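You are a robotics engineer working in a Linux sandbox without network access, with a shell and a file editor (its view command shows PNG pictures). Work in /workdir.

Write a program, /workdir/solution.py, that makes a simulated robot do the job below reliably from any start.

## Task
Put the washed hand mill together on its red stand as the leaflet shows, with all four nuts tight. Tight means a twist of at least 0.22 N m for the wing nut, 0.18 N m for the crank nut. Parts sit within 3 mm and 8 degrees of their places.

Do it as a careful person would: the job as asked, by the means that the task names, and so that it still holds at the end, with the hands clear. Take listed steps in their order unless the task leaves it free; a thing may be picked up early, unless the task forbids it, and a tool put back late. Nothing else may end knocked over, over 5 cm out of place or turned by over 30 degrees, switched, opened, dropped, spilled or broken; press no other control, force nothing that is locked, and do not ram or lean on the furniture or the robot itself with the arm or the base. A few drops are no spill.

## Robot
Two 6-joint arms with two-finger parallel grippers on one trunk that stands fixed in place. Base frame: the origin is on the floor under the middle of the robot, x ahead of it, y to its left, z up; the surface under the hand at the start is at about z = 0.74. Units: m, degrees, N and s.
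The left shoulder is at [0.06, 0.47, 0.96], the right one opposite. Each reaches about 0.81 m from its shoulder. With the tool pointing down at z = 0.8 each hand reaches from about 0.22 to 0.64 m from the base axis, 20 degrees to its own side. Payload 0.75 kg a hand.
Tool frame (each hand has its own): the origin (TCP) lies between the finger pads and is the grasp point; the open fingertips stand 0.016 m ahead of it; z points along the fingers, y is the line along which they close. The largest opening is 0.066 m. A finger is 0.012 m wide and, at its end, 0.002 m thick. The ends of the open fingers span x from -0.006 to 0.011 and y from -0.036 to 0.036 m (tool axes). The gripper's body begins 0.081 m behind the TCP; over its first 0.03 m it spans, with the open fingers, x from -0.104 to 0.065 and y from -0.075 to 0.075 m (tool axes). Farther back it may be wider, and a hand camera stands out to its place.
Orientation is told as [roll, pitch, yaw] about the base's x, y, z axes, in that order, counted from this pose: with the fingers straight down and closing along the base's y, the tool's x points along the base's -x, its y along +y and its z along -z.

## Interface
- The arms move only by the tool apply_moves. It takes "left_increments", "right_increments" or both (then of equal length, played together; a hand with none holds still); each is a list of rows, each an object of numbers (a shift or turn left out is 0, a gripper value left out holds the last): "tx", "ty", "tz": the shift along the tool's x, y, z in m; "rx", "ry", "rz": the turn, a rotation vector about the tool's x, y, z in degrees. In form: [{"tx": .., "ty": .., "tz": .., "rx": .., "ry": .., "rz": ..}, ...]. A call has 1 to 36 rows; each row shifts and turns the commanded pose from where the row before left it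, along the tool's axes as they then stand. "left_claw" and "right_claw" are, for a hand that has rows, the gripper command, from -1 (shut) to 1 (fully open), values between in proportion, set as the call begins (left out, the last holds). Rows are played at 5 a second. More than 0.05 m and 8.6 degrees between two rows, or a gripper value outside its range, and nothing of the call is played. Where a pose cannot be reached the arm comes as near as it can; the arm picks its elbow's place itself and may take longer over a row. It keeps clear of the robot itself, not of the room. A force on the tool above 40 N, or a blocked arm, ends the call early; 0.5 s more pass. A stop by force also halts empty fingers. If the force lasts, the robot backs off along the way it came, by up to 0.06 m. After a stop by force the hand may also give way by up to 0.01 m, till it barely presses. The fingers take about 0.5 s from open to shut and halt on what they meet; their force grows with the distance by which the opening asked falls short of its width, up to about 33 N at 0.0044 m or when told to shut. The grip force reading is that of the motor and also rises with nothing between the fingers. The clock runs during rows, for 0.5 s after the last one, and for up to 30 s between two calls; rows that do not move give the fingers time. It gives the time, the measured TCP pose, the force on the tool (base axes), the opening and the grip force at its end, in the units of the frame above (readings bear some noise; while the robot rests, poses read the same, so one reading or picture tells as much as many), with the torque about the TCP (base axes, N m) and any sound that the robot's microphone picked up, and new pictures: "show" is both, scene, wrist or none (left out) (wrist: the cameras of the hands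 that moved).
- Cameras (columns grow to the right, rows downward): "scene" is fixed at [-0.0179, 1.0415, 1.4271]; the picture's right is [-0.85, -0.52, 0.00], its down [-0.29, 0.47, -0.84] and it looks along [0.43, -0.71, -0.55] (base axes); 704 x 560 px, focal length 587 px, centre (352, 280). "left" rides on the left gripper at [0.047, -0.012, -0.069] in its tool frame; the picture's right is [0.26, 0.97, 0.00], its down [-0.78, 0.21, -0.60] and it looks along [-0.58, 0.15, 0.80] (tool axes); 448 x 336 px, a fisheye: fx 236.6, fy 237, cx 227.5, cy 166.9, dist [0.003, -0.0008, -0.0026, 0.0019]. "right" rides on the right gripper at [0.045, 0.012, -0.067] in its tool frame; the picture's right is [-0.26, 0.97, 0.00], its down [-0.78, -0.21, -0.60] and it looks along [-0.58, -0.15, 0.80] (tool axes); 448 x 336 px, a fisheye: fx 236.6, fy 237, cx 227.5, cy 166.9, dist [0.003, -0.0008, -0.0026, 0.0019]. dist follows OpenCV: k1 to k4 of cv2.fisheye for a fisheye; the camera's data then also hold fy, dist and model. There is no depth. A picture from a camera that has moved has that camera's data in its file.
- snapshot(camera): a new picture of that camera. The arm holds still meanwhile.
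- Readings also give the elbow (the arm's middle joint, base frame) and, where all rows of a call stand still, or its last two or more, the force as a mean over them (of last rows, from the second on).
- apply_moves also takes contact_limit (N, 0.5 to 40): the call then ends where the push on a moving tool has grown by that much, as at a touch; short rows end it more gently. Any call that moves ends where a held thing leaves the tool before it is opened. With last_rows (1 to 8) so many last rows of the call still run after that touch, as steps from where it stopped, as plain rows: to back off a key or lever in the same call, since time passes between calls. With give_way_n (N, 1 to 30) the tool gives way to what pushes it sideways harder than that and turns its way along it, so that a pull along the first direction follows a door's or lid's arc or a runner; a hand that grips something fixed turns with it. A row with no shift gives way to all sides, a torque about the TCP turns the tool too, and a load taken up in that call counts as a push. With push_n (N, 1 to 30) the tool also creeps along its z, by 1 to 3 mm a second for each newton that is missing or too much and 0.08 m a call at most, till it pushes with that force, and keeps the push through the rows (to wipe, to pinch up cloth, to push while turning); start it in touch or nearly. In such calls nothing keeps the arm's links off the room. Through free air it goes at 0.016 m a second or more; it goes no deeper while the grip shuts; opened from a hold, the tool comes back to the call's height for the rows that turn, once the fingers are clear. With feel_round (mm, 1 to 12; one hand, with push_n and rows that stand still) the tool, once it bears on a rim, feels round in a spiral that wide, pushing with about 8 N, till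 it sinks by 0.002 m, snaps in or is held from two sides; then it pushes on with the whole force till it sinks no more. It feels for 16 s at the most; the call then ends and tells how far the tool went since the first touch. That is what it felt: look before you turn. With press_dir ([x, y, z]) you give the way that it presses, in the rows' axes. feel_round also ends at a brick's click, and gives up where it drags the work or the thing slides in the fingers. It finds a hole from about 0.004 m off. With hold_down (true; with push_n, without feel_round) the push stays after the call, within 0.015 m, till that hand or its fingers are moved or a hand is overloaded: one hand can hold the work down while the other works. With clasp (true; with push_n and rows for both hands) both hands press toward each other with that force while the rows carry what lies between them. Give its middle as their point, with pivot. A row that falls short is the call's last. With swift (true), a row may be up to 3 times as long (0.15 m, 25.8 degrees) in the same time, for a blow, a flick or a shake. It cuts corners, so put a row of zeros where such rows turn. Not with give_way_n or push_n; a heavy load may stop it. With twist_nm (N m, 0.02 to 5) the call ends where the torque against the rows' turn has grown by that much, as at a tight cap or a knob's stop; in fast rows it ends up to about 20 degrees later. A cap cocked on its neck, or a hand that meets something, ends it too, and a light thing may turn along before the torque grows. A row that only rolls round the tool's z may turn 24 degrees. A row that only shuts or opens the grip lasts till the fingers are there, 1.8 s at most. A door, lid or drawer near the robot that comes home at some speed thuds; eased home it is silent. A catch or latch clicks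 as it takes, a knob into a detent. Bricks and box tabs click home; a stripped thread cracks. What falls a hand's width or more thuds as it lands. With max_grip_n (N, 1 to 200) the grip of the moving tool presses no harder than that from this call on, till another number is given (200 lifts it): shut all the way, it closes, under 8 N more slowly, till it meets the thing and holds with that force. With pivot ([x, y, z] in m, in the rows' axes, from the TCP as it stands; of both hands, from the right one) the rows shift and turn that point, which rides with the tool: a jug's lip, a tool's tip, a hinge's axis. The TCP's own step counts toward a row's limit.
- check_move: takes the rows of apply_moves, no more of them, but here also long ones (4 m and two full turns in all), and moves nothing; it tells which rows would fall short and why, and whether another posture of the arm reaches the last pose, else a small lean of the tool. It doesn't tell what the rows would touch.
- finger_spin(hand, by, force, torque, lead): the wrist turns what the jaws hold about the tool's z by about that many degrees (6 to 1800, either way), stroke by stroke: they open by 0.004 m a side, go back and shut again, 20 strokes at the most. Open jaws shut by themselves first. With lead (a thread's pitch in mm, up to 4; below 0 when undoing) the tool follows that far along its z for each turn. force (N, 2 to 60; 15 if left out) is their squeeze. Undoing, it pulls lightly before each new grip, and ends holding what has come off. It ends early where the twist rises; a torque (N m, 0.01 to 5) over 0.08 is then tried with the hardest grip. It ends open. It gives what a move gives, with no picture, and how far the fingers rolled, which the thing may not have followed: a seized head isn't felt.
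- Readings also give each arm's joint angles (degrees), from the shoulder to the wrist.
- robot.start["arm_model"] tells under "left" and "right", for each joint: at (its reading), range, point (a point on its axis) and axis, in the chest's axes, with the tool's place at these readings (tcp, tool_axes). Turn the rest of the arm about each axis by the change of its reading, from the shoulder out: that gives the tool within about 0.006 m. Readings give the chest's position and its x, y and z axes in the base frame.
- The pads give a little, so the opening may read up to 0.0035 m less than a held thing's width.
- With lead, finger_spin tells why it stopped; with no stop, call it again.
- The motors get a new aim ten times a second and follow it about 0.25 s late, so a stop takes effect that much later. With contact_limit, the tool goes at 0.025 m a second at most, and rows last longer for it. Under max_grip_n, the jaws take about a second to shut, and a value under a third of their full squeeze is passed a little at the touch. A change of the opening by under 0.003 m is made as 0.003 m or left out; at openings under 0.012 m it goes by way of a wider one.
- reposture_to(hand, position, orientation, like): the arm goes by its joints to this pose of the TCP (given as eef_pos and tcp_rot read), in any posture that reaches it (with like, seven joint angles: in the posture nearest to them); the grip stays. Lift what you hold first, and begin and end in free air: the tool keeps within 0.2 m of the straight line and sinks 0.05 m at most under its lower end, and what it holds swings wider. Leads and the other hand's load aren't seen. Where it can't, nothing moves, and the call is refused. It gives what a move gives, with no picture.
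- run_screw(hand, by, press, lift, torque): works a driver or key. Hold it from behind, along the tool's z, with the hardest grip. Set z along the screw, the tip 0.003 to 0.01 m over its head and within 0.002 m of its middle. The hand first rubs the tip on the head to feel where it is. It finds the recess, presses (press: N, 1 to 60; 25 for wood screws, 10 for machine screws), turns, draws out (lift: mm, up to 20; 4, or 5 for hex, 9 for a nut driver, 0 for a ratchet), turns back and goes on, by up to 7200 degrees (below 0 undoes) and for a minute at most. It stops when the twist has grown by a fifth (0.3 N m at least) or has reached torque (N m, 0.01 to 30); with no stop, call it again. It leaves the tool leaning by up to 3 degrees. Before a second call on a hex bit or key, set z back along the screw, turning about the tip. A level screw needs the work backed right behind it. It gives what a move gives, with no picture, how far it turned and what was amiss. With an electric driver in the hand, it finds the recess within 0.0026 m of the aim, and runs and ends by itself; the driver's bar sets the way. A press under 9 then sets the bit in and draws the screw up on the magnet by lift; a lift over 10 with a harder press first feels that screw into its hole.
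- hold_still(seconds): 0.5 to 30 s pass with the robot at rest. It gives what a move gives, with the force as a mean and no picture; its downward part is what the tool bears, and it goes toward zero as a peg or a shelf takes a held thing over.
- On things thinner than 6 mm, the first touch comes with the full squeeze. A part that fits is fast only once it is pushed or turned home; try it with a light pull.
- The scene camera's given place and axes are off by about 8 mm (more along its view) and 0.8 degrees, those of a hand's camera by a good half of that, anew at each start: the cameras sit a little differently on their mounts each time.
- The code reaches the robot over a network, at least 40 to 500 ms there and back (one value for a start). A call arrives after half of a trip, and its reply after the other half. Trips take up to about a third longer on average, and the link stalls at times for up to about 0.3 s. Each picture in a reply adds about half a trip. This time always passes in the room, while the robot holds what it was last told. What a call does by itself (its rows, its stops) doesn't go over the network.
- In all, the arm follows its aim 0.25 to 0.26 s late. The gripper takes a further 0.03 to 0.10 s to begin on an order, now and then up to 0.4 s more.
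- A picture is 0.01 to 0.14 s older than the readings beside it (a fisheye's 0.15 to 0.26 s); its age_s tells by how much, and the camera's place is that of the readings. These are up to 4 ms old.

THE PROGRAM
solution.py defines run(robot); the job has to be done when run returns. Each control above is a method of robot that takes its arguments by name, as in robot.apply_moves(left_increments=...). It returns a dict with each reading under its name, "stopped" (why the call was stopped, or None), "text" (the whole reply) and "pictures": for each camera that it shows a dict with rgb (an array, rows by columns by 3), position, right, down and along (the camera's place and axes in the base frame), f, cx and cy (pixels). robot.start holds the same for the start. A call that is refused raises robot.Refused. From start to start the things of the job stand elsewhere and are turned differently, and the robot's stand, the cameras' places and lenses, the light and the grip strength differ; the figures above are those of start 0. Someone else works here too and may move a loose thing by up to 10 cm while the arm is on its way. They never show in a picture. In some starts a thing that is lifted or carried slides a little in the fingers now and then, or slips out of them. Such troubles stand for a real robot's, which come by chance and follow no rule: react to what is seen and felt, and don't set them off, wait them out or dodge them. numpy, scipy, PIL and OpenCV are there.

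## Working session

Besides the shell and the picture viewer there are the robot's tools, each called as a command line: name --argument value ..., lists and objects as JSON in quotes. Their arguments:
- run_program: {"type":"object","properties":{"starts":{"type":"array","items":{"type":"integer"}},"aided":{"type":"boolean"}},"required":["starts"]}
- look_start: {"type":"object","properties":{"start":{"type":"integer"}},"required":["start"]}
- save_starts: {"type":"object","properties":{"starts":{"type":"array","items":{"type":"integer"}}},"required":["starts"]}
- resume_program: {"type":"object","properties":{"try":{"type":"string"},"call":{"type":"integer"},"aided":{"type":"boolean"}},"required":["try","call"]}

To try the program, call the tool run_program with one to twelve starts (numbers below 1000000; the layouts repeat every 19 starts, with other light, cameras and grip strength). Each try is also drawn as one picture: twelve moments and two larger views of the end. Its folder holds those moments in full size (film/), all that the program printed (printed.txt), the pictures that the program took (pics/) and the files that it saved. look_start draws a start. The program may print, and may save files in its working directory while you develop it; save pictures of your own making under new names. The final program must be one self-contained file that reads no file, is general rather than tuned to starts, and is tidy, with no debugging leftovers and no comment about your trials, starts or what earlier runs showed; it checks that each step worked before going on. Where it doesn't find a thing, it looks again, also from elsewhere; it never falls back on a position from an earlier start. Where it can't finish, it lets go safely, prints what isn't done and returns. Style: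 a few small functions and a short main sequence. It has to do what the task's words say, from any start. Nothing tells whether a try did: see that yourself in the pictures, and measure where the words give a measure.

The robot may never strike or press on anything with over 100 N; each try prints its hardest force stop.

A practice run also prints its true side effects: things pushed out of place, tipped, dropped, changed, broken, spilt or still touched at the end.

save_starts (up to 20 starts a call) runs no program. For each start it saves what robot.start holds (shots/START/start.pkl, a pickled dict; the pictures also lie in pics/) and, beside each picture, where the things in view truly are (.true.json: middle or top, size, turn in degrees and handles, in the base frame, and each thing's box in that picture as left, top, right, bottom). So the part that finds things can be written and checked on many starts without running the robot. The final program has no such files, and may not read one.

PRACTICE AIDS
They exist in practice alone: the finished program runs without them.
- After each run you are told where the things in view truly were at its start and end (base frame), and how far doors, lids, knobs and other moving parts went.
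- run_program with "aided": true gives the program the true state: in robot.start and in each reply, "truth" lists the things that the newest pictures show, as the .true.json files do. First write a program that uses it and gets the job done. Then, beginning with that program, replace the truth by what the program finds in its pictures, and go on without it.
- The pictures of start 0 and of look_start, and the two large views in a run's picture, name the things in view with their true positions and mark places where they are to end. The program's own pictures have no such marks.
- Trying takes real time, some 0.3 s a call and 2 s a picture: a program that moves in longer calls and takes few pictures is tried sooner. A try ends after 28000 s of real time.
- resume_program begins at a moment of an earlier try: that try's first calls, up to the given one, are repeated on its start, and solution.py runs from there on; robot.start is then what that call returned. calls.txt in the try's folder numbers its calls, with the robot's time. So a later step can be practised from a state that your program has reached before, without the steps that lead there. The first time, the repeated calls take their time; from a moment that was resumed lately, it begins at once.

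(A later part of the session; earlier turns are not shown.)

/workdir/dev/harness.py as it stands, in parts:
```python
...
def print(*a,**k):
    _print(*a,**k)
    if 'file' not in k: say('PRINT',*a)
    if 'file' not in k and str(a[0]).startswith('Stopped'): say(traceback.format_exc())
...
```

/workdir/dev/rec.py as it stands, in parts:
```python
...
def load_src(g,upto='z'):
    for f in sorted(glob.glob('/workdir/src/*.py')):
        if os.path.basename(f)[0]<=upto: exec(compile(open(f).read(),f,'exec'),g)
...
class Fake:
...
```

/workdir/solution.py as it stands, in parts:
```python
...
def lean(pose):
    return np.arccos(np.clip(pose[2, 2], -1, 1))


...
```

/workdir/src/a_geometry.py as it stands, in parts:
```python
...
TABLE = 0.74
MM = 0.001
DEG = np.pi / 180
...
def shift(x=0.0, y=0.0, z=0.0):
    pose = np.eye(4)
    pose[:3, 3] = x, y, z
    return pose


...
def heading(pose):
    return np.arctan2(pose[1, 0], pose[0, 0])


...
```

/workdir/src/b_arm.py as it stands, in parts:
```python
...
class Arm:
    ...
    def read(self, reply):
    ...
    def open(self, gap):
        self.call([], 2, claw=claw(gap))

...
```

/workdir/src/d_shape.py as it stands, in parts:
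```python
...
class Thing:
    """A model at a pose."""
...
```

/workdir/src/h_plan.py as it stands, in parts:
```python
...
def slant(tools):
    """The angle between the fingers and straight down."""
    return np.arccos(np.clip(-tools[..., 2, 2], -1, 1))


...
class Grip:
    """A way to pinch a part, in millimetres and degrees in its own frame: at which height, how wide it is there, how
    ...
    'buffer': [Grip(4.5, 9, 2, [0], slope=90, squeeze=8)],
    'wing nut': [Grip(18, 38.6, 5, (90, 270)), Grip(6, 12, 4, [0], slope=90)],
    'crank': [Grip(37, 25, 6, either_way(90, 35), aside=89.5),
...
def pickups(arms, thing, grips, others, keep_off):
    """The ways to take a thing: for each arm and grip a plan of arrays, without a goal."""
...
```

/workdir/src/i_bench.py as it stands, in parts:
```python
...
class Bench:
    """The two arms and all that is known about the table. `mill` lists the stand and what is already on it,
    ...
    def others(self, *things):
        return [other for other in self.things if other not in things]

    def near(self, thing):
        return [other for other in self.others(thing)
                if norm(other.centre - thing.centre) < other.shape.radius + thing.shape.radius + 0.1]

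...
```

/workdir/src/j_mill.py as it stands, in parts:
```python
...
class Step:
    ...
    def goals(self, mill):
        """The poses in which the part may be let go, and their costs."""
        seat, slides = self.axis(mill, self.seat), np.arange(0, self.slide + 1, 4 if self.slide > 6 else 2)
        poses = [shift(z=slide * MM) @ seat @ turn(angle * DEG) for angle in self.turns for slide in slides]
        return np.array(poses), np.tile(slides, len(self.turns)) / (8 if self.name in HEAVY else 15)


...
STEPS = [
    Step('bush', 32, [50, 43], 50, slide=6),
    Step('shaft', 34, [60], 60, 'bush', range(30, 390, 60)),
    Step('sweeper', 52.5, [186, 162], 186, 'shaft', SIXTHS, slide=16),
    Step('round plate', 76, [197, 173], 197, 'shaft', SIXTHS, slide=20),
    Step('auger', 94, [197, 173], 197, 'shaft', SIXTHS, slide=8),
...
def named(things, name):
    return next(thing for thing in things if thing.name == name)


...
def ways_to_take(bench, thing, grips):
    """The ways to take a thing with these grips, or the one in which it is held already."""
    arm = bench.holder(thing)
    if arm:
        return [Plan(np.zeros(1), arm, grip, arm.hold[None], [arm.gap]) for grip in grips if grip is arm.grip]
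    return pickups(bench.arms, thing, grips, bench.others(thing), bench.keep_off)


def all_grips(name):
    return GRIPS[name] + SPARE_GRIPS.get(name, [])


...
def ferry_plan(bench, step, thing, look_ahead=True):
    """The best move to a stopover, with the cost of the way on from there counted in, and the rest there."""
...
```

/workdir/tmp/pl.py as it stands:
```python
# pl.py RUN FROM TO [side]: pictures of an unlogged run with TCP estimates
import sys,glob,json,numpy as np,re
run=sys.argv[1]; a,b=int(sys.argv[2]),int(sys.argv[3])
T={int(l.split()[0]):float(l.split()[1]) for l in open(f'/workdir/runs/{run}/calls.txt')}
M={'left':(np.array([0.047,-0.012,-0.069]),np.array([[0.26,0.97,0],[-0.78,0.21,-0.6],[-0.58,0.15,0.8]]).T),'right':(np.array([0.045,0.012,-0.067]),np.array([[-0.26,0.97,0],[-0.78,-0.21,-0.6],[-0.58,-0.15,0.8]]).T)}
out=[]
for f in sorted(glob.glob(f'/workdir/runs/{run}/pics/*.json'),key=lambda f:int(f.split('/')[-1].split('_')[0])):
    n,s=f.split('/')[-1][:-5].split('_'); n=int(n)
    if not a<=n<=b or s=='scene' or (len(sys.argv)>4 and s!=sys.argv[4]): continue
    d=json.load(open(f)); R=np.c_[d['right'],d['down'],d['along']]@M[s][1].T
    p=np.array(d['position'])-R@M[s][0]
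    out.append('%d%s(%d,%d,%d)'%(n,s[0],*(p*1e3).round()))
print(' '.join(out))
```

```bash
cd /workdir && cat > tmp/t9.py <<'E'
exec(open('/workdir/dev/rec.py').read()); load_src(globals())
import sys
st=pickle.load(open(sys.argv[1],'rb'))
b=Bench(Fake(pickle.load(open('/workdir/shots/0/start.pkl','rb')))); b.things=[Thing(*t) for t in st['things']]; b.mill=[b.things[i] for i in st['mill']]; b.keep_off=st['keep_off']; b.ground=st['ground']; b.table=st['table']
for a,d in zip(b.arms,st['arms']): a.__dict__.update(d)
print(st['tag'],[t.name for t in b.mill], b.mill[0].pose[:3,3].round(3), round(heading(b.mill[0].pose)/DEG))
step=named(STEPS,'wing nut')
mill=list(b.mill)
if len(mill)<3:
    for s in STEPS[len(mill)-1:15]: mill.append(Thing(s.name,s.goals(mill)[0][0]))
fixed=[t for t in b.things if t.name=='block']
for t in b.others(*b.mill):
    if t.name=='wing nut':
        t0=time.time()
        later=pickups(b.arms,t,all_grips(t.name),mill+fixed,b.keep_off); now=ways_to_take(b,t,all_grips(t.name))
        print(t.pose[:3,3].round(3),round(heading(t.pose)/DEG),'later',[round(w.cost.min(),1) for w in later],'now',[round(w.cost.min(),1) for w in now],[(o.name,o.pose[:2,3].round(3)) for o in b.near(t) if o not in b.mill and norm((o.centre-t.centre)[:2])<0.12],'%.1f'%(time.time()-t0))
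E
(timeout 25 python3 tmp/t9.py runs/038_start258/ck_39.pkl > tmp/a.txt 2>&1 & timeout 25 python3 tmp/t9.py runs/038_start258/ck_578.pkl > tmp/b.txt 2>&1; wait); cat tmp/a.txt tmp/b.txt; ls runs/038_start258/*.pkl | tr '\n' ' '; ls runs/043_start315 runs/043_start315/film; nproc
```

```text
bush ['stand'] [0.45  0.258 0.739] 0
[0.525 0.335 0.749] -171 later [np.float64(inf), np.float64(5.8)] now [np.float64(inf), np.float64(5.8)] [('round plate', array([0.43 , 0.414])), ('wing nut', array([0.624, 0.304]))] 0.6
[0.288 0.154 0.748] -58 later [np.float64(inf), np.float64(0.3), np.float64(0.6)] now [np.float64(inf), np.float64(0.3), np.float64(0.7)] [('spacer', array([0.288, 0.076])), ('spacer', array([0.33 , 0.152])), ('sweeper', array([0.288, 0.262]))] 0.3
[0.624 0.304 0.749] 102 later [np.float64(0.5), np.float64(0.7)] now [np.float64(0.5), np.float64(0.7)] [('wing nut', array([0.525, 0.335]))] 0.3
wing nut ['stand', 'bush', 'shaft', 'sweeper', 'round plate', 'auger', 'guard', 'spacer', 'spacer', 'spacer', 'eared plate', 'buffer', 'buffer', 'buffer'] [0.45  0.258 0.739] 0
[0.525 0.335 0.749] -171 later [np.float64(inf), np.float64(2.5)] now [np.float64(inf), np.float64(2.5)] [('wing nut', array([0.624, 0.304]))] 0.6
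[0.288 0.154 0.748] -58 later [np.float64(inf), np.float64(0.3), np.float64(0.6)] now [np.float64(inf), np.float64(0.3), np.float64(0.6)] [] 0.3
[0.624 0.304 0.749] 102 later [np.float64(0.5), np.float64(0.7)] now [np.float64(0.5), np.float64(0.7)] [('wing nut', array([0.525, 0.335]))] 0.3
runs/038_start258/ck_1001.pkl runs/038_start258/ck_1025.pkl runs/038_start258/ck_1071.pkl runs/038_start258/ck_108.pkl runs/038_start258/ck_1139.pkl runs/038_start258/ck_1256.pkl runs/038_start258/ck_133.pkl runs/038_start258/ck_163.pkl runs/038_start258/ck_193.pkl runs/038_start258/ck_223.pkl runs/038_start258/ck_256.pkl runs/038_start258/ck_277.pkl runs/038_start258/ck_299.pkl runs/038_start258/ck_325.pkl runs/038_start258/ck_39.pkl runs/038_start258/ck_506.pkl runs/038_start258/ck_528.pkl runs/038_start258/ck_576.pkl runs/038_start258/ck_578.pkl runs/038_start258/ck_661.pkl runs/038_start258/ck_732.pkl runs/038_start258/ck_734.pkl runs/038_start258/ck_792.pkl runs/038_start258/ck_86.pkl runs/038_start258/ck_868.pkl runs/038_start258/ck_870.pkl runs/038_start258/ck_925.pkl runs/038_start258/log.pkl runs/043_start315:
calls.txt
film
film.png
pics
printed.txt
solution.py

runs/043_start315/film:
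00_0s.png
01_38s.png
02_81s.png
03_169s.png
04_243s.png
05_350s.png
06_490s.png
07_675s.png
08_886s.png
09_1092s.png
10_1279s.png
11_1461s.png
2
```

```bash
cd /workdir && cat src/i_bench.py; ls runs/043_start319/pics/*.png | sed 's/.*\///' | sort -n | tail -14 | tr '\n' ' '; cat tmp/sh3.py
```

```text
# ---------------------------------------------------------------- looking, taking and putting down

SEARCH_ORDER = ('hopper', 'eared plate', 'round plate', 'guard', 'crank', 'sweeper', 'crank nut', 'block', 'bush',
                'spacer', 'auger', 'wing nut', 'buffer')
COUNTS = {'spacer': 3, 'buffer': 3, 'wing nut': 3}
HEAVY, HEAVY_REACH = ('round plate', 'eared plate'), 0.615
AS_TAKEN, IN_FINGERS = spread(1, 0.5, 0.3, 0.3, 0.2, 3), spread(0.3, 0.1, 0.2, 0.1, 0.3, 0.3)
AS_MEASURED, AS_SLIPPED = spread(1, 1, 0.1, 0.1, 0.1, 1), spread(0.7, 0.2, 0.5, 0.3, 2, 0.5)


def posture(arm, bearing, reach, height, out=0, side=0, roll=0):
    """Joint angles for a hand held over the table; degrees count toward the arm's own side."""
    return unchain(turn(bearing * DEG * arm.outward) @ shift(reach, 0, height - arm.shoulder[2, 3])
                   @ turn(side * DEG * arm.outward, 0) @ turn(np.pi - out * DEG, 1) @ turn(roll * DEG * arm.outward))


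def parking(arm):
    return posture(arm, 30, 0.3, 1.05)


def riding_points(arm, *gaps):
    """Points on the hand, at these openings or its present one, and on what it holds."""
    points = hand_points(*gaps or [arm.gap])
    if arm.load:
        skin = arm.load.shape.skin
        points = np.vstack([points, carry(inv(arm.hold), skin[::len(skin) // 700])])
    return points


class Bench:
    """The two arms and all that is known about the table. `mill` lists the stand and what is already on it,
    `keep_off` holds the heights of obstacles that have no model, `table` marks the table top and `ground` the
    part of it where the parts were laid out."""

    def __init__(self, robot):
        self.arms = [Arm(robot, 'right'), Arm(robot, 'left')]
        self.things, self.mill, self.table, self.ground = [], [], None, None
        self.keep_off = np.zeros(CELLS, np.float32)

    def others(self, *things):
        return [other for other in self.things if other not in things]

    def near(self, thing):
        return [other for other in self.others(thing)
                if norm(other.centre - thing.centre) < other.shape.radius + thing.shape.radius + 0.1]

    def terrain(self, *without):
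        return Terrain(self.others(*without), self.keep_off)

    def above(self, arm, pose, least, points, room=4 * MM):
        """The lowest pose, at least so far straight over this one, that leaves room for the riding points."""
        poses = np.array([shift(z=rise) @ pose for rise in np.arange(0, 0.24, 3 * MM)])
        poses = poses[:max(np.cumprod(arm.reachable(arm.joints(poses))).sum(), 1)]
        clear = self.terrain(arm.load).arm_room(arm, np.nan_to_num(arm.joints(poses)), points) > room
        clear[:int(least / (3 * MM))], clear[-1] = False, True
        return poses[clear.argmax()]

    def withdraw(self, arm, least):
        """Lifts a hand straight up until it is free to move on."""
        points = riding_points(arm) if arm.load else riding_points(arm, arm.gap, OPENING)
        pose = self.above(arm, arm.tool(), least, points, (11 if arm.load else 7) * MM)
        for _ in range(3):
            if arm.tool()[2, 3] < pose[2, 3] - 3.5 * MM:
                arm.glide(pose, 6 * MM if arm.load else 10 * MM)

    def move(self, arm, q, gap=None, **options):
        """Takes an arm, and what it holds, over everything to a posture. An empty hand sets its opening."""
        if not arm.reachable(q):
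            raise Blocked(f'the {arm.side} arm cannot reach that far')
        path = route(arm, q, self.terrain(arm.load), riding_points(arm, gap or arm.gap))
        pace = 40 if not arm.load else 6 if arm.load.name in HEAVY else 20
        arm.follow(path, pace * MM, claw=gap and claw(gap), **{'rest': 2, **options})

    def travel(self, arm, pose, gap=None, **options):
        """The same to a pose of the tool, once the other arm is out of the way."""
        for other in self.arms:
            if other is not arm and abs(other.q - parking(other)).max() > 6 * DEG:
                self.move(other, parking(other))
        self.move(arm, arm.joints(pose), gap, **options)

    def view_from(self, arm, pose):
        self.travel(arm, pose, OPENING, rest=3, show='wrist')
        return View(arm)

    def peek(self, point, radius, count):
        """Takes pictures of a place from several sides."""
        arm = min(self.arms, key=lambda arm: norm(arm.shoulder[:3, 3] - point))
        poses = np.array([shift(*point) @ turn(side) @ turn(np.pi - tilt, 1) @ turn(roll - side)
                          @ shift(-8 * MM, 0, -away) for away in 50 * MM + np.array([1.2, 2, 3, 4.5]) * radius
                          for side in arm.bearing(point) + np.arange(-90, 181, 45) * DEG
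                          for tilt in np.array([4, 18, 32, 46, 58]) * DEG for roll in np.arange(0, 360, 45) * DEG])
        costs = strain(arm.joints(poses)) + slant(poses) ** 2 + 8 * norm(poses[:, :3, 3] - point, axis=1)
        poses, costs = poses[np.isfinite(costs)], costs[np.isfinite(costs)]
        if not len(poses):
            return []
        room = self.terrain().arm_room(arm, arm.joints(poses), hand_points(0, OPENING / 2, OPENING)[::2])
        costs[room < 15 * MM] = np.inf
        sights, views = unit((poses @ arm.mount)[:, :3, 3] - point), []
        for _ in range(count + 3):
            if len(views) == count or not np.isfinite(costs).any():
                break
            k = np.argmin(costs + 0.15 * abs(arm.joints(poses) - arm.q).max(1))
            with suppress(Blocked):
                views.append(self.view_from(arm, poses[k]))
            costs = costs + 4 * np.clip(1 - norm(sights - sights[k], axis=1) / 0.7, 0, 1)
        return views

    def close_up(self, name, point, count=2):
        return self.peek(point, np.clip(SHAPES[name].radius, 20 * MM, 60 * MM), count)

    def survey(self):
        """Takes pictures of the whole table."""
        views = []
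        for arm, bearings in zip(self.arms, ((8, -10, -27, -44, -61), (35, 12, -11, -34, -57))):
            for stop in ([(a, 0.33, 0.97, -12, 0, 0) for a in bearings]
                         + [(a, 0.53, 0.98, 12, 0, 155) for a in bearings[::-1]]
                         + [(a - 12, 0.42, 0.98, 8, 15, 80) for a in bearings[:3]]
                         + [(bearings[3], 0.5, 0.98, 20, 10, 60), (bearings[4] + 8, 0.5, 0.98, 20, -10, -60)]
                         + [(a + 8, 0.38, 1.02, 0, -18, -90) for a in bearings[3:0:-1]]):
                with suppress(Blocked):
                    views.append(self.view_from(arm, arm.tool(posture(arm, *stop))))
        return views

    def area(self):
        return (X > 0.22) & (X < 0.8) & (clearance(self.keep_off == 0) > 16 * MM)

    def explore(self):
        """Calibrates the arms, then finds the stand, the leaflet and the parts."""
        for _ in range(3):
            views = self.survey()
            calibrate(self.arms, views)
            search = Search(views, self.area())
            self.mill = [stand for _, stand in search.find('stand', 1, [])]
            if self.mill:
                break
        else:
            raise Missing('the stand is nowhere to be seen')
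        self.things, parts = list(self.mill), []
        for name in SEARCH_ORDER:
            if name == 'crank':
                self.keep_off = leaflet_heights(views, self.things)
                search.area = self.area()
            found = search.find(name, COUNTS.get(name, 1), self.things)
            if name == 'bush' and not (found and found[0][0] > SURE):
                found = search.find(name, 1, self.things, fallen=True)
            shaft = [(merit, Thing('shaft', thing.pose @ shift(z=4 * MM))) for merit, thing in found if name == 'block']
            parts = best_apart(parts + found + shaft)
            self.things = self.mill + [thing for _, thing in parts]
        self.ground = hull(height_map(self.things))
        self.table = hull(self.ground | table_top(views))

    def search(self, name, known, spot=None):
        """Finds a thing that is not among the known ones: round a spot if one is given, then all over the table."""
        for reach in [0.3] * (spot is not None) + [None, None]:
            area, found = (clearance(self.table) > 10 * MM) & (self.keep_off < 40 * MM), []
            if reach:
                area &= np.hypot(X - spot[0], Y - spot[1]) < reach
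            views = self.peek(np.r_[spot[:2], TABLE + 20 * MM], 0.08, 5) if reach else self.survey()
            for _ in range(5 if reach else 10) if views else []:
                point = sighting(views, name, known, self.keep_off, area)
                close = self.close_up(name, point, 3) or nearest_views(views, point) or views[:3]
                found = best_apart([*found, tumbled(name, close, point, known, self.keep_off)])
                if found[0][0] > SURE - 0.05:
                    break
                views, area = views + close[1:], area & (np.hypot(X - point[0], Y - point[1]) > 22 * MM)
            if found and found[0][0] > LIKELY + 0.03:
                return found[0][1]
        raise Missing(f'the {name} is nowhere to be seen')

    def loose(self, name):
        """A part of this name that is not yet on the mill."""
        if not any(thing.name == name for thing in self.others(*self.mill)):
            self.things.append(self.search(name, self.things))
        return next(thing for thing in self.others(*self.mill) if thing.name == name)

    def measure(self, thing):
        """Fixes the pose of a loose thing from close by, and tells whether it is there."""
        views, others, pose = self.close_up(thing.name, thing.centre), self.near(thing), thing.pose
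        if thing.name in ('round plate', 'auger', 'shaft', 'guard'):
            adjust(thing, views, spread(2, 2, 1, 0.1, 0.1, 5), others)
            best_turn(thing, views, others, range(0, PERIODS[thing.name], 6))
        merit = weigh(thing, views, others, height_map(others))
        if LIKELY < merit < SURE - 0.08:
            better, fallen = tumbled(thing.name, views, thing.centre, others, self.keep_off)
            thing.pose = fallen.pose if better > merit + 0.08 else thing.pose
        thing.pose = thing.pose if merit > LIKELY else pose
        return merit > LIKELY

    def holder(self, thing):
        return next((arm for arm in self.arms if arm.load is thing), None)

    def locate(self, thing):
        """Measures a loose thing, wherever it has got to."""
        if self.holder(thing):
            self.see_load(self.holder(thing))
        elif not self.measure(thing):
            thing.pose = self.search(thing.name, self.others(thing), thing.centre).pose
            if not self.measure(thing):
                raise Trouble(f'the {thing.name} cannot be made out')

    def see_load(self, arm, leeway=IN_FINGERS):
        """Looks how the load lies in the fingers: as before, unless it fits much better as having slid or swung."""
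        view, thing = arm.look(), arm.load
        if not arm.holds(arm.grip):
            raise Trouble(f'the {thing.name} has slipped from the fingers')
        tool = arm.tool(view.q)
        thing.pose = before = tool @ inv(arm.grasp)
        pinch, others, trials = tool @ arm.grip.pinch, self.near(thing), []
        move, support = fit([thing], [view], pinch, leeway, others)
        arm.hold = inv(move @ before) @ tool
        drops = [0] if leeway is AS_TAKEN else range(0, 37 if thing.name == 'shaft' else 7, 3)
        for drop, swing in itertools.product(drops, range(-15, 16, 5)):
            slip = shift(z=-drop * MM) @ pinch @ turn(swing * DEG, 1) @ inv(pinch)
            move, better = fit([Thing(thing.name, slip @ before)], [view], pinch, AS_SLIPPED, others)
            trials.append((support + 0.12 - better, inv(move @ slip @ before) @ tool))
        cost, slipped = min(trials, key=cheapest)
        if cost < 0:
            arm.hold = arm.grasp = slipped
        thing.pose = tool @ inv(arm.hold)
        return view

    def see_mill(self, views, point, others, drift=0.5):
        """Corrects the place of the whole mill, as it appears from where these pictures were taken."""
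        leeway = spread(drift, drift, drift / 5, 0.003, 0.003, 0.05)
        move, _ = fit(self.mill, views, shift(*point), leeway, others, 4)
        for thing in self.mill:
            thing.pose = move @ thing.pose
        return move

    def take(self, thing, plan):
        """Pinches a thing as planned, and lifts it. A heavy one far out is first drawn in to where the arm bears it."""
        if self.holder(thing):
            return
        arm, grip, pose = plan.arm, plan.grip, before_rim(thing, thing.pose @ plan.hold)
        tips, skin = carry(pose, TIP * UP), thing.skin
        rise = skin[norm((skin - tips)[:, :2], axis=1) < 35 * MM, 2].max() - tips[2]
        self.travel(arm, self.above(arm, pose, rise + 12 * MM, hand_points(plan.gap)), plan.gap)
        move, support = fit([thing], [arm.look()], shift(*thing.centre), AS_MEASURED, self.near(thing))
        if support < 0.25:
            raise Trouble(f'the {thing.name} is not where it was')
        thing.pose = move @ thing.pose
        pose = before_rim(thing, thing.pose @ plan.hold)
        arm.settle(self.above(arm, pose, rise + 7 * MM, hand_points(plan.gap), -np.inf), 1.5 * MM, 3 * MM)
        arm.glide(shift(z=1.5 * MM) @ pose)
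        if entered_sideways(thing):
            arm.settle(pose, 2 * MM, 2 * MM)
            arm.glide(thing.pose @ plan.hold)
        arm.settle(thing.pose @ plan.hold, 1.4 * MM, 1.1 * MM)
        if not arm.shut(grip):
            raise Trouble(f'the fingers have missed the {thing.name}')
        centring = carry(inv(arm.tool()) @ pose, grip.pinch[:3, 3])[1] * arm.tool()[:3, 1] * (1, 1, 0)
        arm.load, arm.grip, arm.source, arm.doubt = thing, grip, thing.pose, 2.0
        arm.hold = arm.grasp = inv(shift(*-centring) @ thing.pose) @ arm.tool()
        self.see_load(arm, AS_TAKEN)
        arm.grasp = arm.hold
        out = (thing.centre - arm.shoulder[:3, 3]) * (1, 1, 0)
        if thing.name in HEAVY and norm(out) > HEAVY_REACH + 10 * MM:
            arm.glide(shift(*(HEAVY_REACH * unit(out) - out + 12 * MM * UP)) @ arm.tool(), free=False)
        self.withdraw(arm, 30 * MM)
        self.see_load(arm)
        self.withdraw(arm, 0)

    def let_go(self, arm, rest, rise):
        """Opens the hand, counts on the load to come to rest at a pose, and leaves it."""
        arm.open(arm.grip.release)
        arm.load.pose, arm.load, arm.doubt = rest, None, 2.0
        self.withdraw(arm, rise)

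    def set_down(self, arm, goal, rest):
        """Carries the load to a goal, and lets it go there."""
        self.travel(arm, self.above(arm, goal @ arm.hold, 25 * MM, riding_points(arm)))
        self.see_load(arm)
        arm.glide(shift(z=4 * MM) @ goal @ arm.hold)
        arm.glide(shift(z=-1.5 * MM) @ goal @ arm.hold, free=False)
        self.let_go(arm, rest, 30 * MM)

    def landing(self, arm):
        """The pose of the load if it came straight down on what is under it."""
        pose = arm.tool() @ inv(arm.hold)
        skin = carry(pose, arm.load.shape.skin)
        return shift(z=min((TABLE + height_map(self.others(arm.load))[cells(skin)] - skin[:, 2]).max(), 0)) @ pose

    def recover(self):
        """Gets the hands clear after a trouble. They keep what they still hold."""
        for arm in self.arms:
            with suppress(Trouble):
                if arm.load and not arm.shut(arm.grip):
                    arm.load.pose, arm.load = self.landing(arm), None
                if abs(arm.q - parking(arm)).max() > 6 * DEG:
                    if not arm.load:
                        arm.open(arm.gap + 12 * MM)
                    self.withdraw(arm, 20 * MM)

    def empty_hands(self, keep=None):
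        """Takes what the hands still hold back to where it came from, or else lowers it onto what is under it."""
        for arm in [arm for arm in self.arms if arm.load is not keep]:
            if arm.load:
                with self.attempt():
                    self.set_down(arm, arm.source, arm.source)
            if arm.load:
                with suppress(Trouble):
                    arm.glide(self.landing(arm) @ arm.hold, free=False)
                self.let_go(arm, arm.tool() @ inv(arm.hold), 30 * MM)

    @contextmanager
    def attempt(self):
        """Goes on after a trouble, with the hands clear."""
        try:
            yield
        except Trouble as trouble:
            print(f'Starting over, as {trouble}.')
            self.recover()

    def park(self):
        for arm in self.arms:
            self.move(arm, parking(arm))
1359_left.png 1369_left.png 1376_left.png 1390_left.png 1399_left.png 1406_left.png 1419_left.png 1420_left.png 1424_left.png 1433_left.png 1434_left.png 1438_left.png 1445_left.png 1446_left.png # sh3.py RUN COLS CALLS...: sheet from pics/
import sys,glob,cv2,numpy as np
run,cols=sys.argv[1],int(sys.argv[2]); ims=[]
for n in sys.argv[3:]:
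    f=[g for g in glob.glob(f'/workdir/runs/{run}/pics/{int(n):03d}_*.png')][0]
    im=cv2.imread(f); cv2.putText(im,n,(5,20),0,0.7,(0,255,255),2); ims.append(im)
while len(ims)%cols: ims.append(ims[0]*0)
cv2.imwrite('/workdir/tmp/sheet.jpg',np.vstack([np.hstack(ims[i:i+cols]) for i in range(0,len(ims),cols)]))
```

```bash
cd /workdir && python3 tmp/sh3.py 043_start319 4 1369 1376 1390 1399 1406 1419 1420 1424 1433 1438 1445 1446 && cp tmp/sheet.jpg tmp/sheet319.jpg && python3 tmp/sh3.py 043_start315 4 618 621 622 625 626 630 638 639; python3 tmp/pl.py 043_start315 570 640 2>&1 | tail -40 | cut -c1-170
```

```text
573l(534,256,869) 578l(534,256,869) 583l(533,255,869) 591l(533,255,865) 601l(535,256,928) 602l(534,229,931) 603l(425,327,915) 604l(413,347,907) 605l(527,341,827) 606l(553
```

View /workdir/tmp/sheet.jpg

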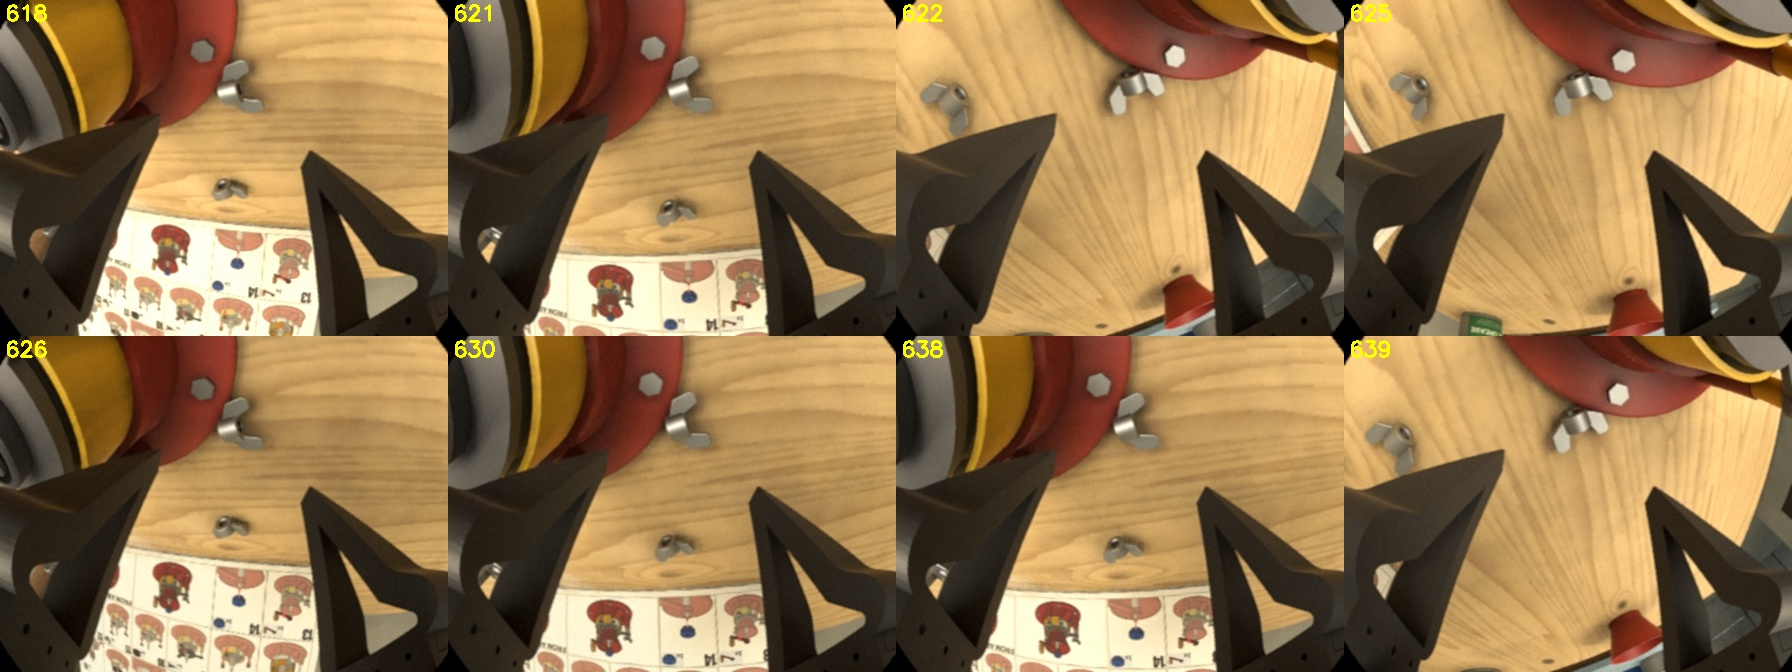

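View /workdir/tmp/sheet319.jpg

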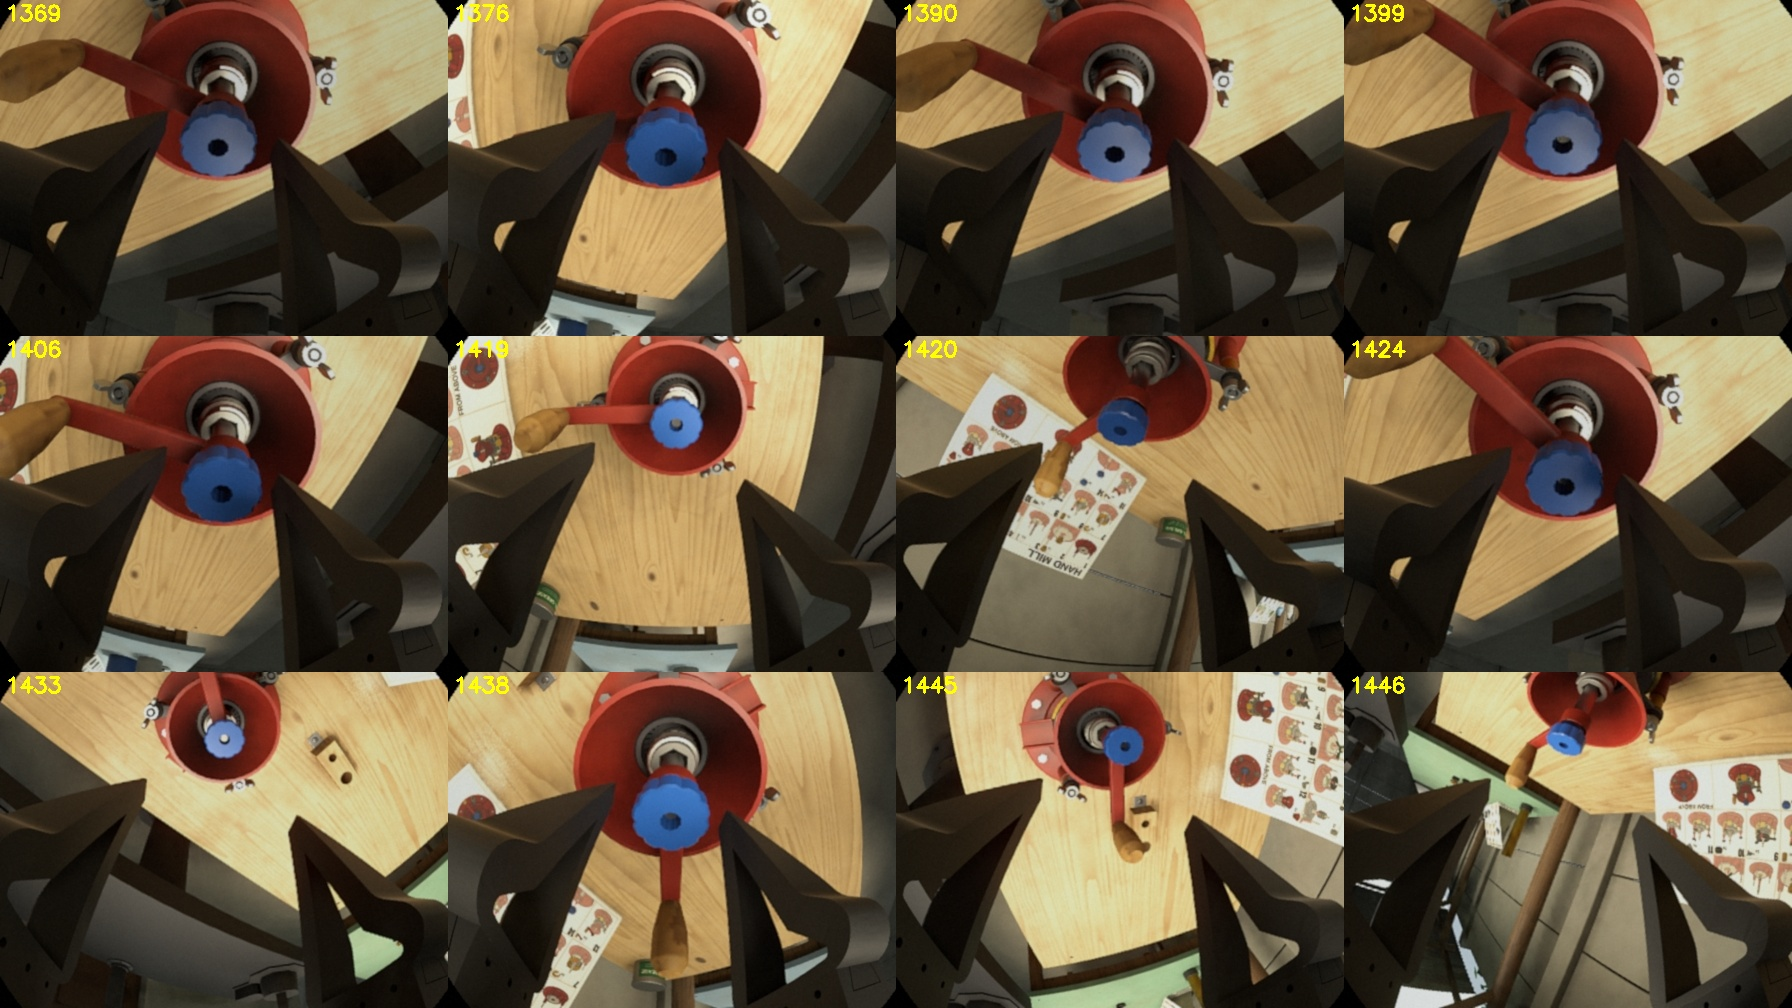

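```bash
cd /workdir && grep -n -A4 "'stand': \|'wing nut': Shape" src/e_models.py | head -24; cat > tmp/t9.py <<'E'
exec(open('/workdir/dev/rec.py').read()); load_src(globals())
import sys
st=pickle.load(open('runs/038_start258/ck_578.pkl','rb'))
b=Bench(Fake(pickle.load(open('/workdir/shots/0/start.pkl','rb')))); b.things=[Thing(*t) for t in st['things']]; b.mill=[b.things[i] for i in st['mill']]; b.keep_off=st['keep_off']; b.ground=st['ground']; b.table=st['table']
for a,d in zip(b.arms,st['arms']): a.__dict__.update(d)
t=[t for t in b.others(*b.mill) if t.name=='wing nut'][0]; p=t.pose
print(p.round(3), TABLE)
G=all_grips('wing nut')[1:]+[Grip(6,12,1,[0],slope=90),Grip(6,12,-1.5,[0],slope=90),Grip(4,17.5,2,(90,270))]
for d in eval(sys.argv[1]):
    t.pose=shift(*(np.array(d)*MM))@p
    out=[]
    ws=pickups(b.arms[1:],t,G,b.others(t),b.keep_off)
    print(d,[(G.index(w.grip),round(float(w.cost.min()),1),round(slant(t.pose@w.hold[w.cost.argmin()])/DEG)) for w in ws])
E
(timeout 25 python3 tmp/t9.py "[(0,0),(-1,-1),(-2,-1),(-1,-3)]" > tmp/a.txt 2>&1 & timeout 25 python3 tmp/t9.py "[(1,0),(-3,-3),(-2,1),(0,-1,-1)]" > tmp/b.txt 2>&1; wait); cat tmp/a.txt; tail -4 tmp/b.txt
```

```text
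13:    'stand': Shape(lathe((13, 0), (102, 0), (102, 8), (64, 8), (64, 44), (51.5, 44), (51.5, 50), (13, 50), count=72),
14-                   *around(lathe((0, 8), (11.5, 8), (11.5, 60), (4, 60), (4, 114), (0, 114), at=(POST, 0), count=18),
15-                           0, 120, 240),
16-                   *around(lathe((0, 8), (6.2, 8), (6.2, 13), (0, 13), at=(86, 0), count=12), 60, 150, 210, 300),
17-                   slab([(-100, 28), (-52, 47), (-52, 49), (-100, 30)], 16.5),
--
35:    'wing nut': Shape(lathe((5, 0), (8.9, 0), (8.9, 12), (5, 12), count=24),
36-                      *around(slab(WING, 2), 0, 180), step=1.5 * MM),
37-    'hopper': Shape(lathe((30, 0), (33, 0), (33, 12), (56, 70), (53, 70), (30, 12), count=48)),
38-    'crank': Shape(lathe((5.8, 0, 6), (13, 0), (13, 13.5), (5.8, 13.5, 6)), box(11, 96, 6.7, 0, 5.5),
39-                   lathe((0, 5.5), (6, 5.5), (12.7, 37), (8, 58), (0, 60), at=(89.5, 0), count=24)),
--
43:COLOURS = {'stand': RED, 'block': STEEL, 'shaft': STEEL, 'hopper': RED, 'eared plate': IRON, 'round plate': IRON,
44-           'guard': BRASS, 'crank': RED, 'sweeper': (-0.5, 0.1, -0.6), 'crank nut': (-0.6, -0.8, -0.3),
45-           'auger': STEEL, 'bush': BRASS, 'spacer': BRASS, 'buffer': (-0.06, -0.17, -1.1), 'wing nut': STEEL}
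46:PERIODS = {'stand': 360, 'block': 360, 'shaft': 60, 'eared plate': 120, 'round plate': 60, 'guard': 360,
47-           'crank': 360, 'sweeper': 120, 'auger': 60, 'wing nut': 180}
48-
49-
50-def fingers(tool, gap):
[[-0.988 -0.035 -0.153  0.525]
 [-0.152 -0.028  0.988  0.335]
 [-0.039  0.999  0.022  0.749]
 [ 0.     0.     0.     1.   ]] 0.74
(0, 0) [(0, inf, 65), (1, 3.6, 30), (2, 1.5, 22), (3, 1.5, 22), (4, inf, 65)]
(-1, -1) [(0, inf, 65), (1, inf, 30), (2, 1.6, 22), (3, 1.5, 22), (4, inf, 65)]
(-2, -1) [(0, inf, 65), (1, inf, 30), (2, 1.6, 22), (3, 1.5, 22), (4, inf, 65)]
(-1, -3) [(0, inf, 65), (1, inf, 30), (2, 1.6, 22), (3, 1.5, 22), (4, inf, 65)]
(1, 0) [(0, inf, 65), (1, 1.8, 22), (2, 1.4, 22), (3, 1.2, 14), (4, inf, 65)]
(-3, -3) [(0, inf, 65), (1, inf, 30), (2, 1.7, 22), (3, 1.6, 14), (4, inf, 65)]
(-2, 1) [(0, inf, 65), (1, inf, 30), (2, 1.6, 22), (3, 1.5, 22), (4, inf, 65)]
(0, -1, -1) [(0, inf, 65), (1, inf, 30), (2, 1.7, 22), (3, 1.6, 22), (4, inf, 65)]
```

```bash
cd /workdir && python3 - <<'E'
p='src/h_plan.py'; s=open(p).read()
a="""    'wing nut': [Grip(18, 38.6, 5, (90, 270)), Grip(6, 12, 4, [0], slope=90)],"""
b="""    'wing nut': [Grip(18, 38.6, 5, (90, 270)), Grip(6, 12, 4, [0], slope=90), Grip(6, 12, 0, [0], slope=90, cost=2)],"""
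assert s.count(a)==1; open(p,'w').write(s.replace(a,b))
E
awk 'length>120' src/*.py; python3 dev/build.py; diff solution.py tmp/solution_043.py; cp solution.py tmp/solution_045.py
cat > tmp/t9.py <<'E'
exec(open('/workdir/dev/rec.py').read()); load_src(globals())
st=pickle.load(open('runs/038_start258/ck_578.pkl','rb'))
b=Bench(Fake(pickle.load(open('/workdir/shots/0/start.pkl','rb')))); b.things=[Thing(*t) for t in st['things']]; b.mill=[b.things[i] for i in st['mill']]; b.keep_off=st['keep_off']; b.ground=st['ground']; b.table=st['table']
for a,d in zip(b.arms,st['arms']): a.__dict__.update(d)
t=[t for t in b.others(*b.mill) if t.name=='wing nut'][0]; t.pose=shift(-2*MM,-1*MM)@t.pose; t0=time.time()
f,rest=ferry_plan(b,named(STEPS,'wing nut'),t); print(f.cost,all_grips('wing nut').index(f.grip),f.gap,rest.round(2),lean(rest)/DEG,time.time()-t0)
E
(timeout 60 python3 tmp/t9.py > tmp/a.txt 2>&1 &) ; printf 'def run(robot):\n    print(len(open("/workdir/src/j_mill.py").read()))\n' > solution.py
```

```text
2118 lines
1177c1177
<     'wing nut': [Grip(18, 38.6, 5, (90, 270)), Grip(6, 12, 4, [0], slope=90), Grip(6, 12, 0, [0], slope=90, cost=2)],
---
>     'wing nut': [Grip(18, 38.6, 5, (90, 270)), Grip(6, 12, 4, [0], slope=90)],
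```

resume_program --try "043_start315" --call 1 --aided true

```text
start 315: the program ran to its end; ended at 5 s after 0 calls; force stops 0; side effects: none; picture: runs/044_start315/film.png
truly, at the start (base frame, m): flanged bush middle [0.602, -0.092, 0.754], turned 106.0 degrees; mill shaft middle [0.54, 0.077, 0.825], turned -90.0 degrees; meal sweeper middle [0.289, 0.254, 0.751], turned 7.0 degrees; round grinding plate middle [0.43, 0.416, 0.749], turned -81.0 degrees; feed auger middle [0.294, -0.062, 0.76], turned 151.0 degrees; guard ring middle [0.365, 0.603, 0.76], turned -74.0 degrees; three-eared grinding plate middle [0.585, 0.562, 0.749], turned 0.0 degrees; brass spacer middle [0.287, 0.08, 0.753], turned -127.0 degrees; rubber buffer middle [0.579, 0.149, 0.744], turned -32.0 degrees; brass spacer middle [0.648, 0.115, 0.753], turned 69.0 degrees; rubber buffer middle [0.331, 0.023, 0.744], turned 10.0 degrees; brass spacer middle [0.329, 0.156, 0.753], turned -12.0 degrees; rubber buffer middle [0.359, -0.062, 0.744], turned 150.0 degrees; mill hopper middle [0.52, 0.727, 0.775], turned 171.0 degrees; mill crank middle [0.494, -0.104, 0.77], turned 21.0 degrees; wing nut middle [0.277, 0.152, 0.749], turned -58.0 degrees
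truly, at the end (base frame, m): flanged bush middle [0.602, -0.092, 0.754], turned 106.0 degrees; mill shaft middle [0.54, 0.077, 0.825], turned -90.0 degrees; meal sweeper middle [0.289, 0.254, 0.751], turned 7.0 degrees; round grinding plate middle [0.43, 0.416, 0.749], turned -81.0 degrees; feed auger middle [0.294, -0.062, 0.76], turned 151.0 degrees; guard ring middle [0.365, 0.603, 0.76], turned -74.0 degrees; three-eared grinding plate middle [0.585, 0.562, 0.749], turned 0.0 degrees; brass spacer middle [0.287, 0.08, 0.753], turned -127.0 degrees; rubber buffer middle [0.579, 0.149, 0.744], turned -32.0 degrees; brass spacer middle [0.648, 0.115, 0.753], turned 69.0 degrees; rubber buffer middle [0.331, 0.023, 0.744], turned 10.0 degrees; brass spacer middle [0.329, 0.156, 0.753], turned -12.0 degrees; rubber buffer middle [0.359, -0.062, 0.744], turned 150.0 degrees; mill hopper middle [0.52, 0.727, 0.775], turned 171.0 degrees; mill crank middle [0.494, -0.104, 0.77], turned 21.0 degrees; wing nut middle [0.277, 0.152, 0.749], turned -58.0 degrees
26903
```

```bash
cd /workdir && cp tmp/solution_045.py solution.py && wc -l solution.py && cat tmp/a.txt
```

```text
2118 solution.py
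10.62827431874337 3 0.030000000000000002 [[-1.   -0.    0.    0.5 ]
 [ 0.   -0.    1.    0.42]
 [ 0.    1.    0.    0.75]
 [ 0.    0.    0.    1.  ]] 90.0 0.5028512477874756
```

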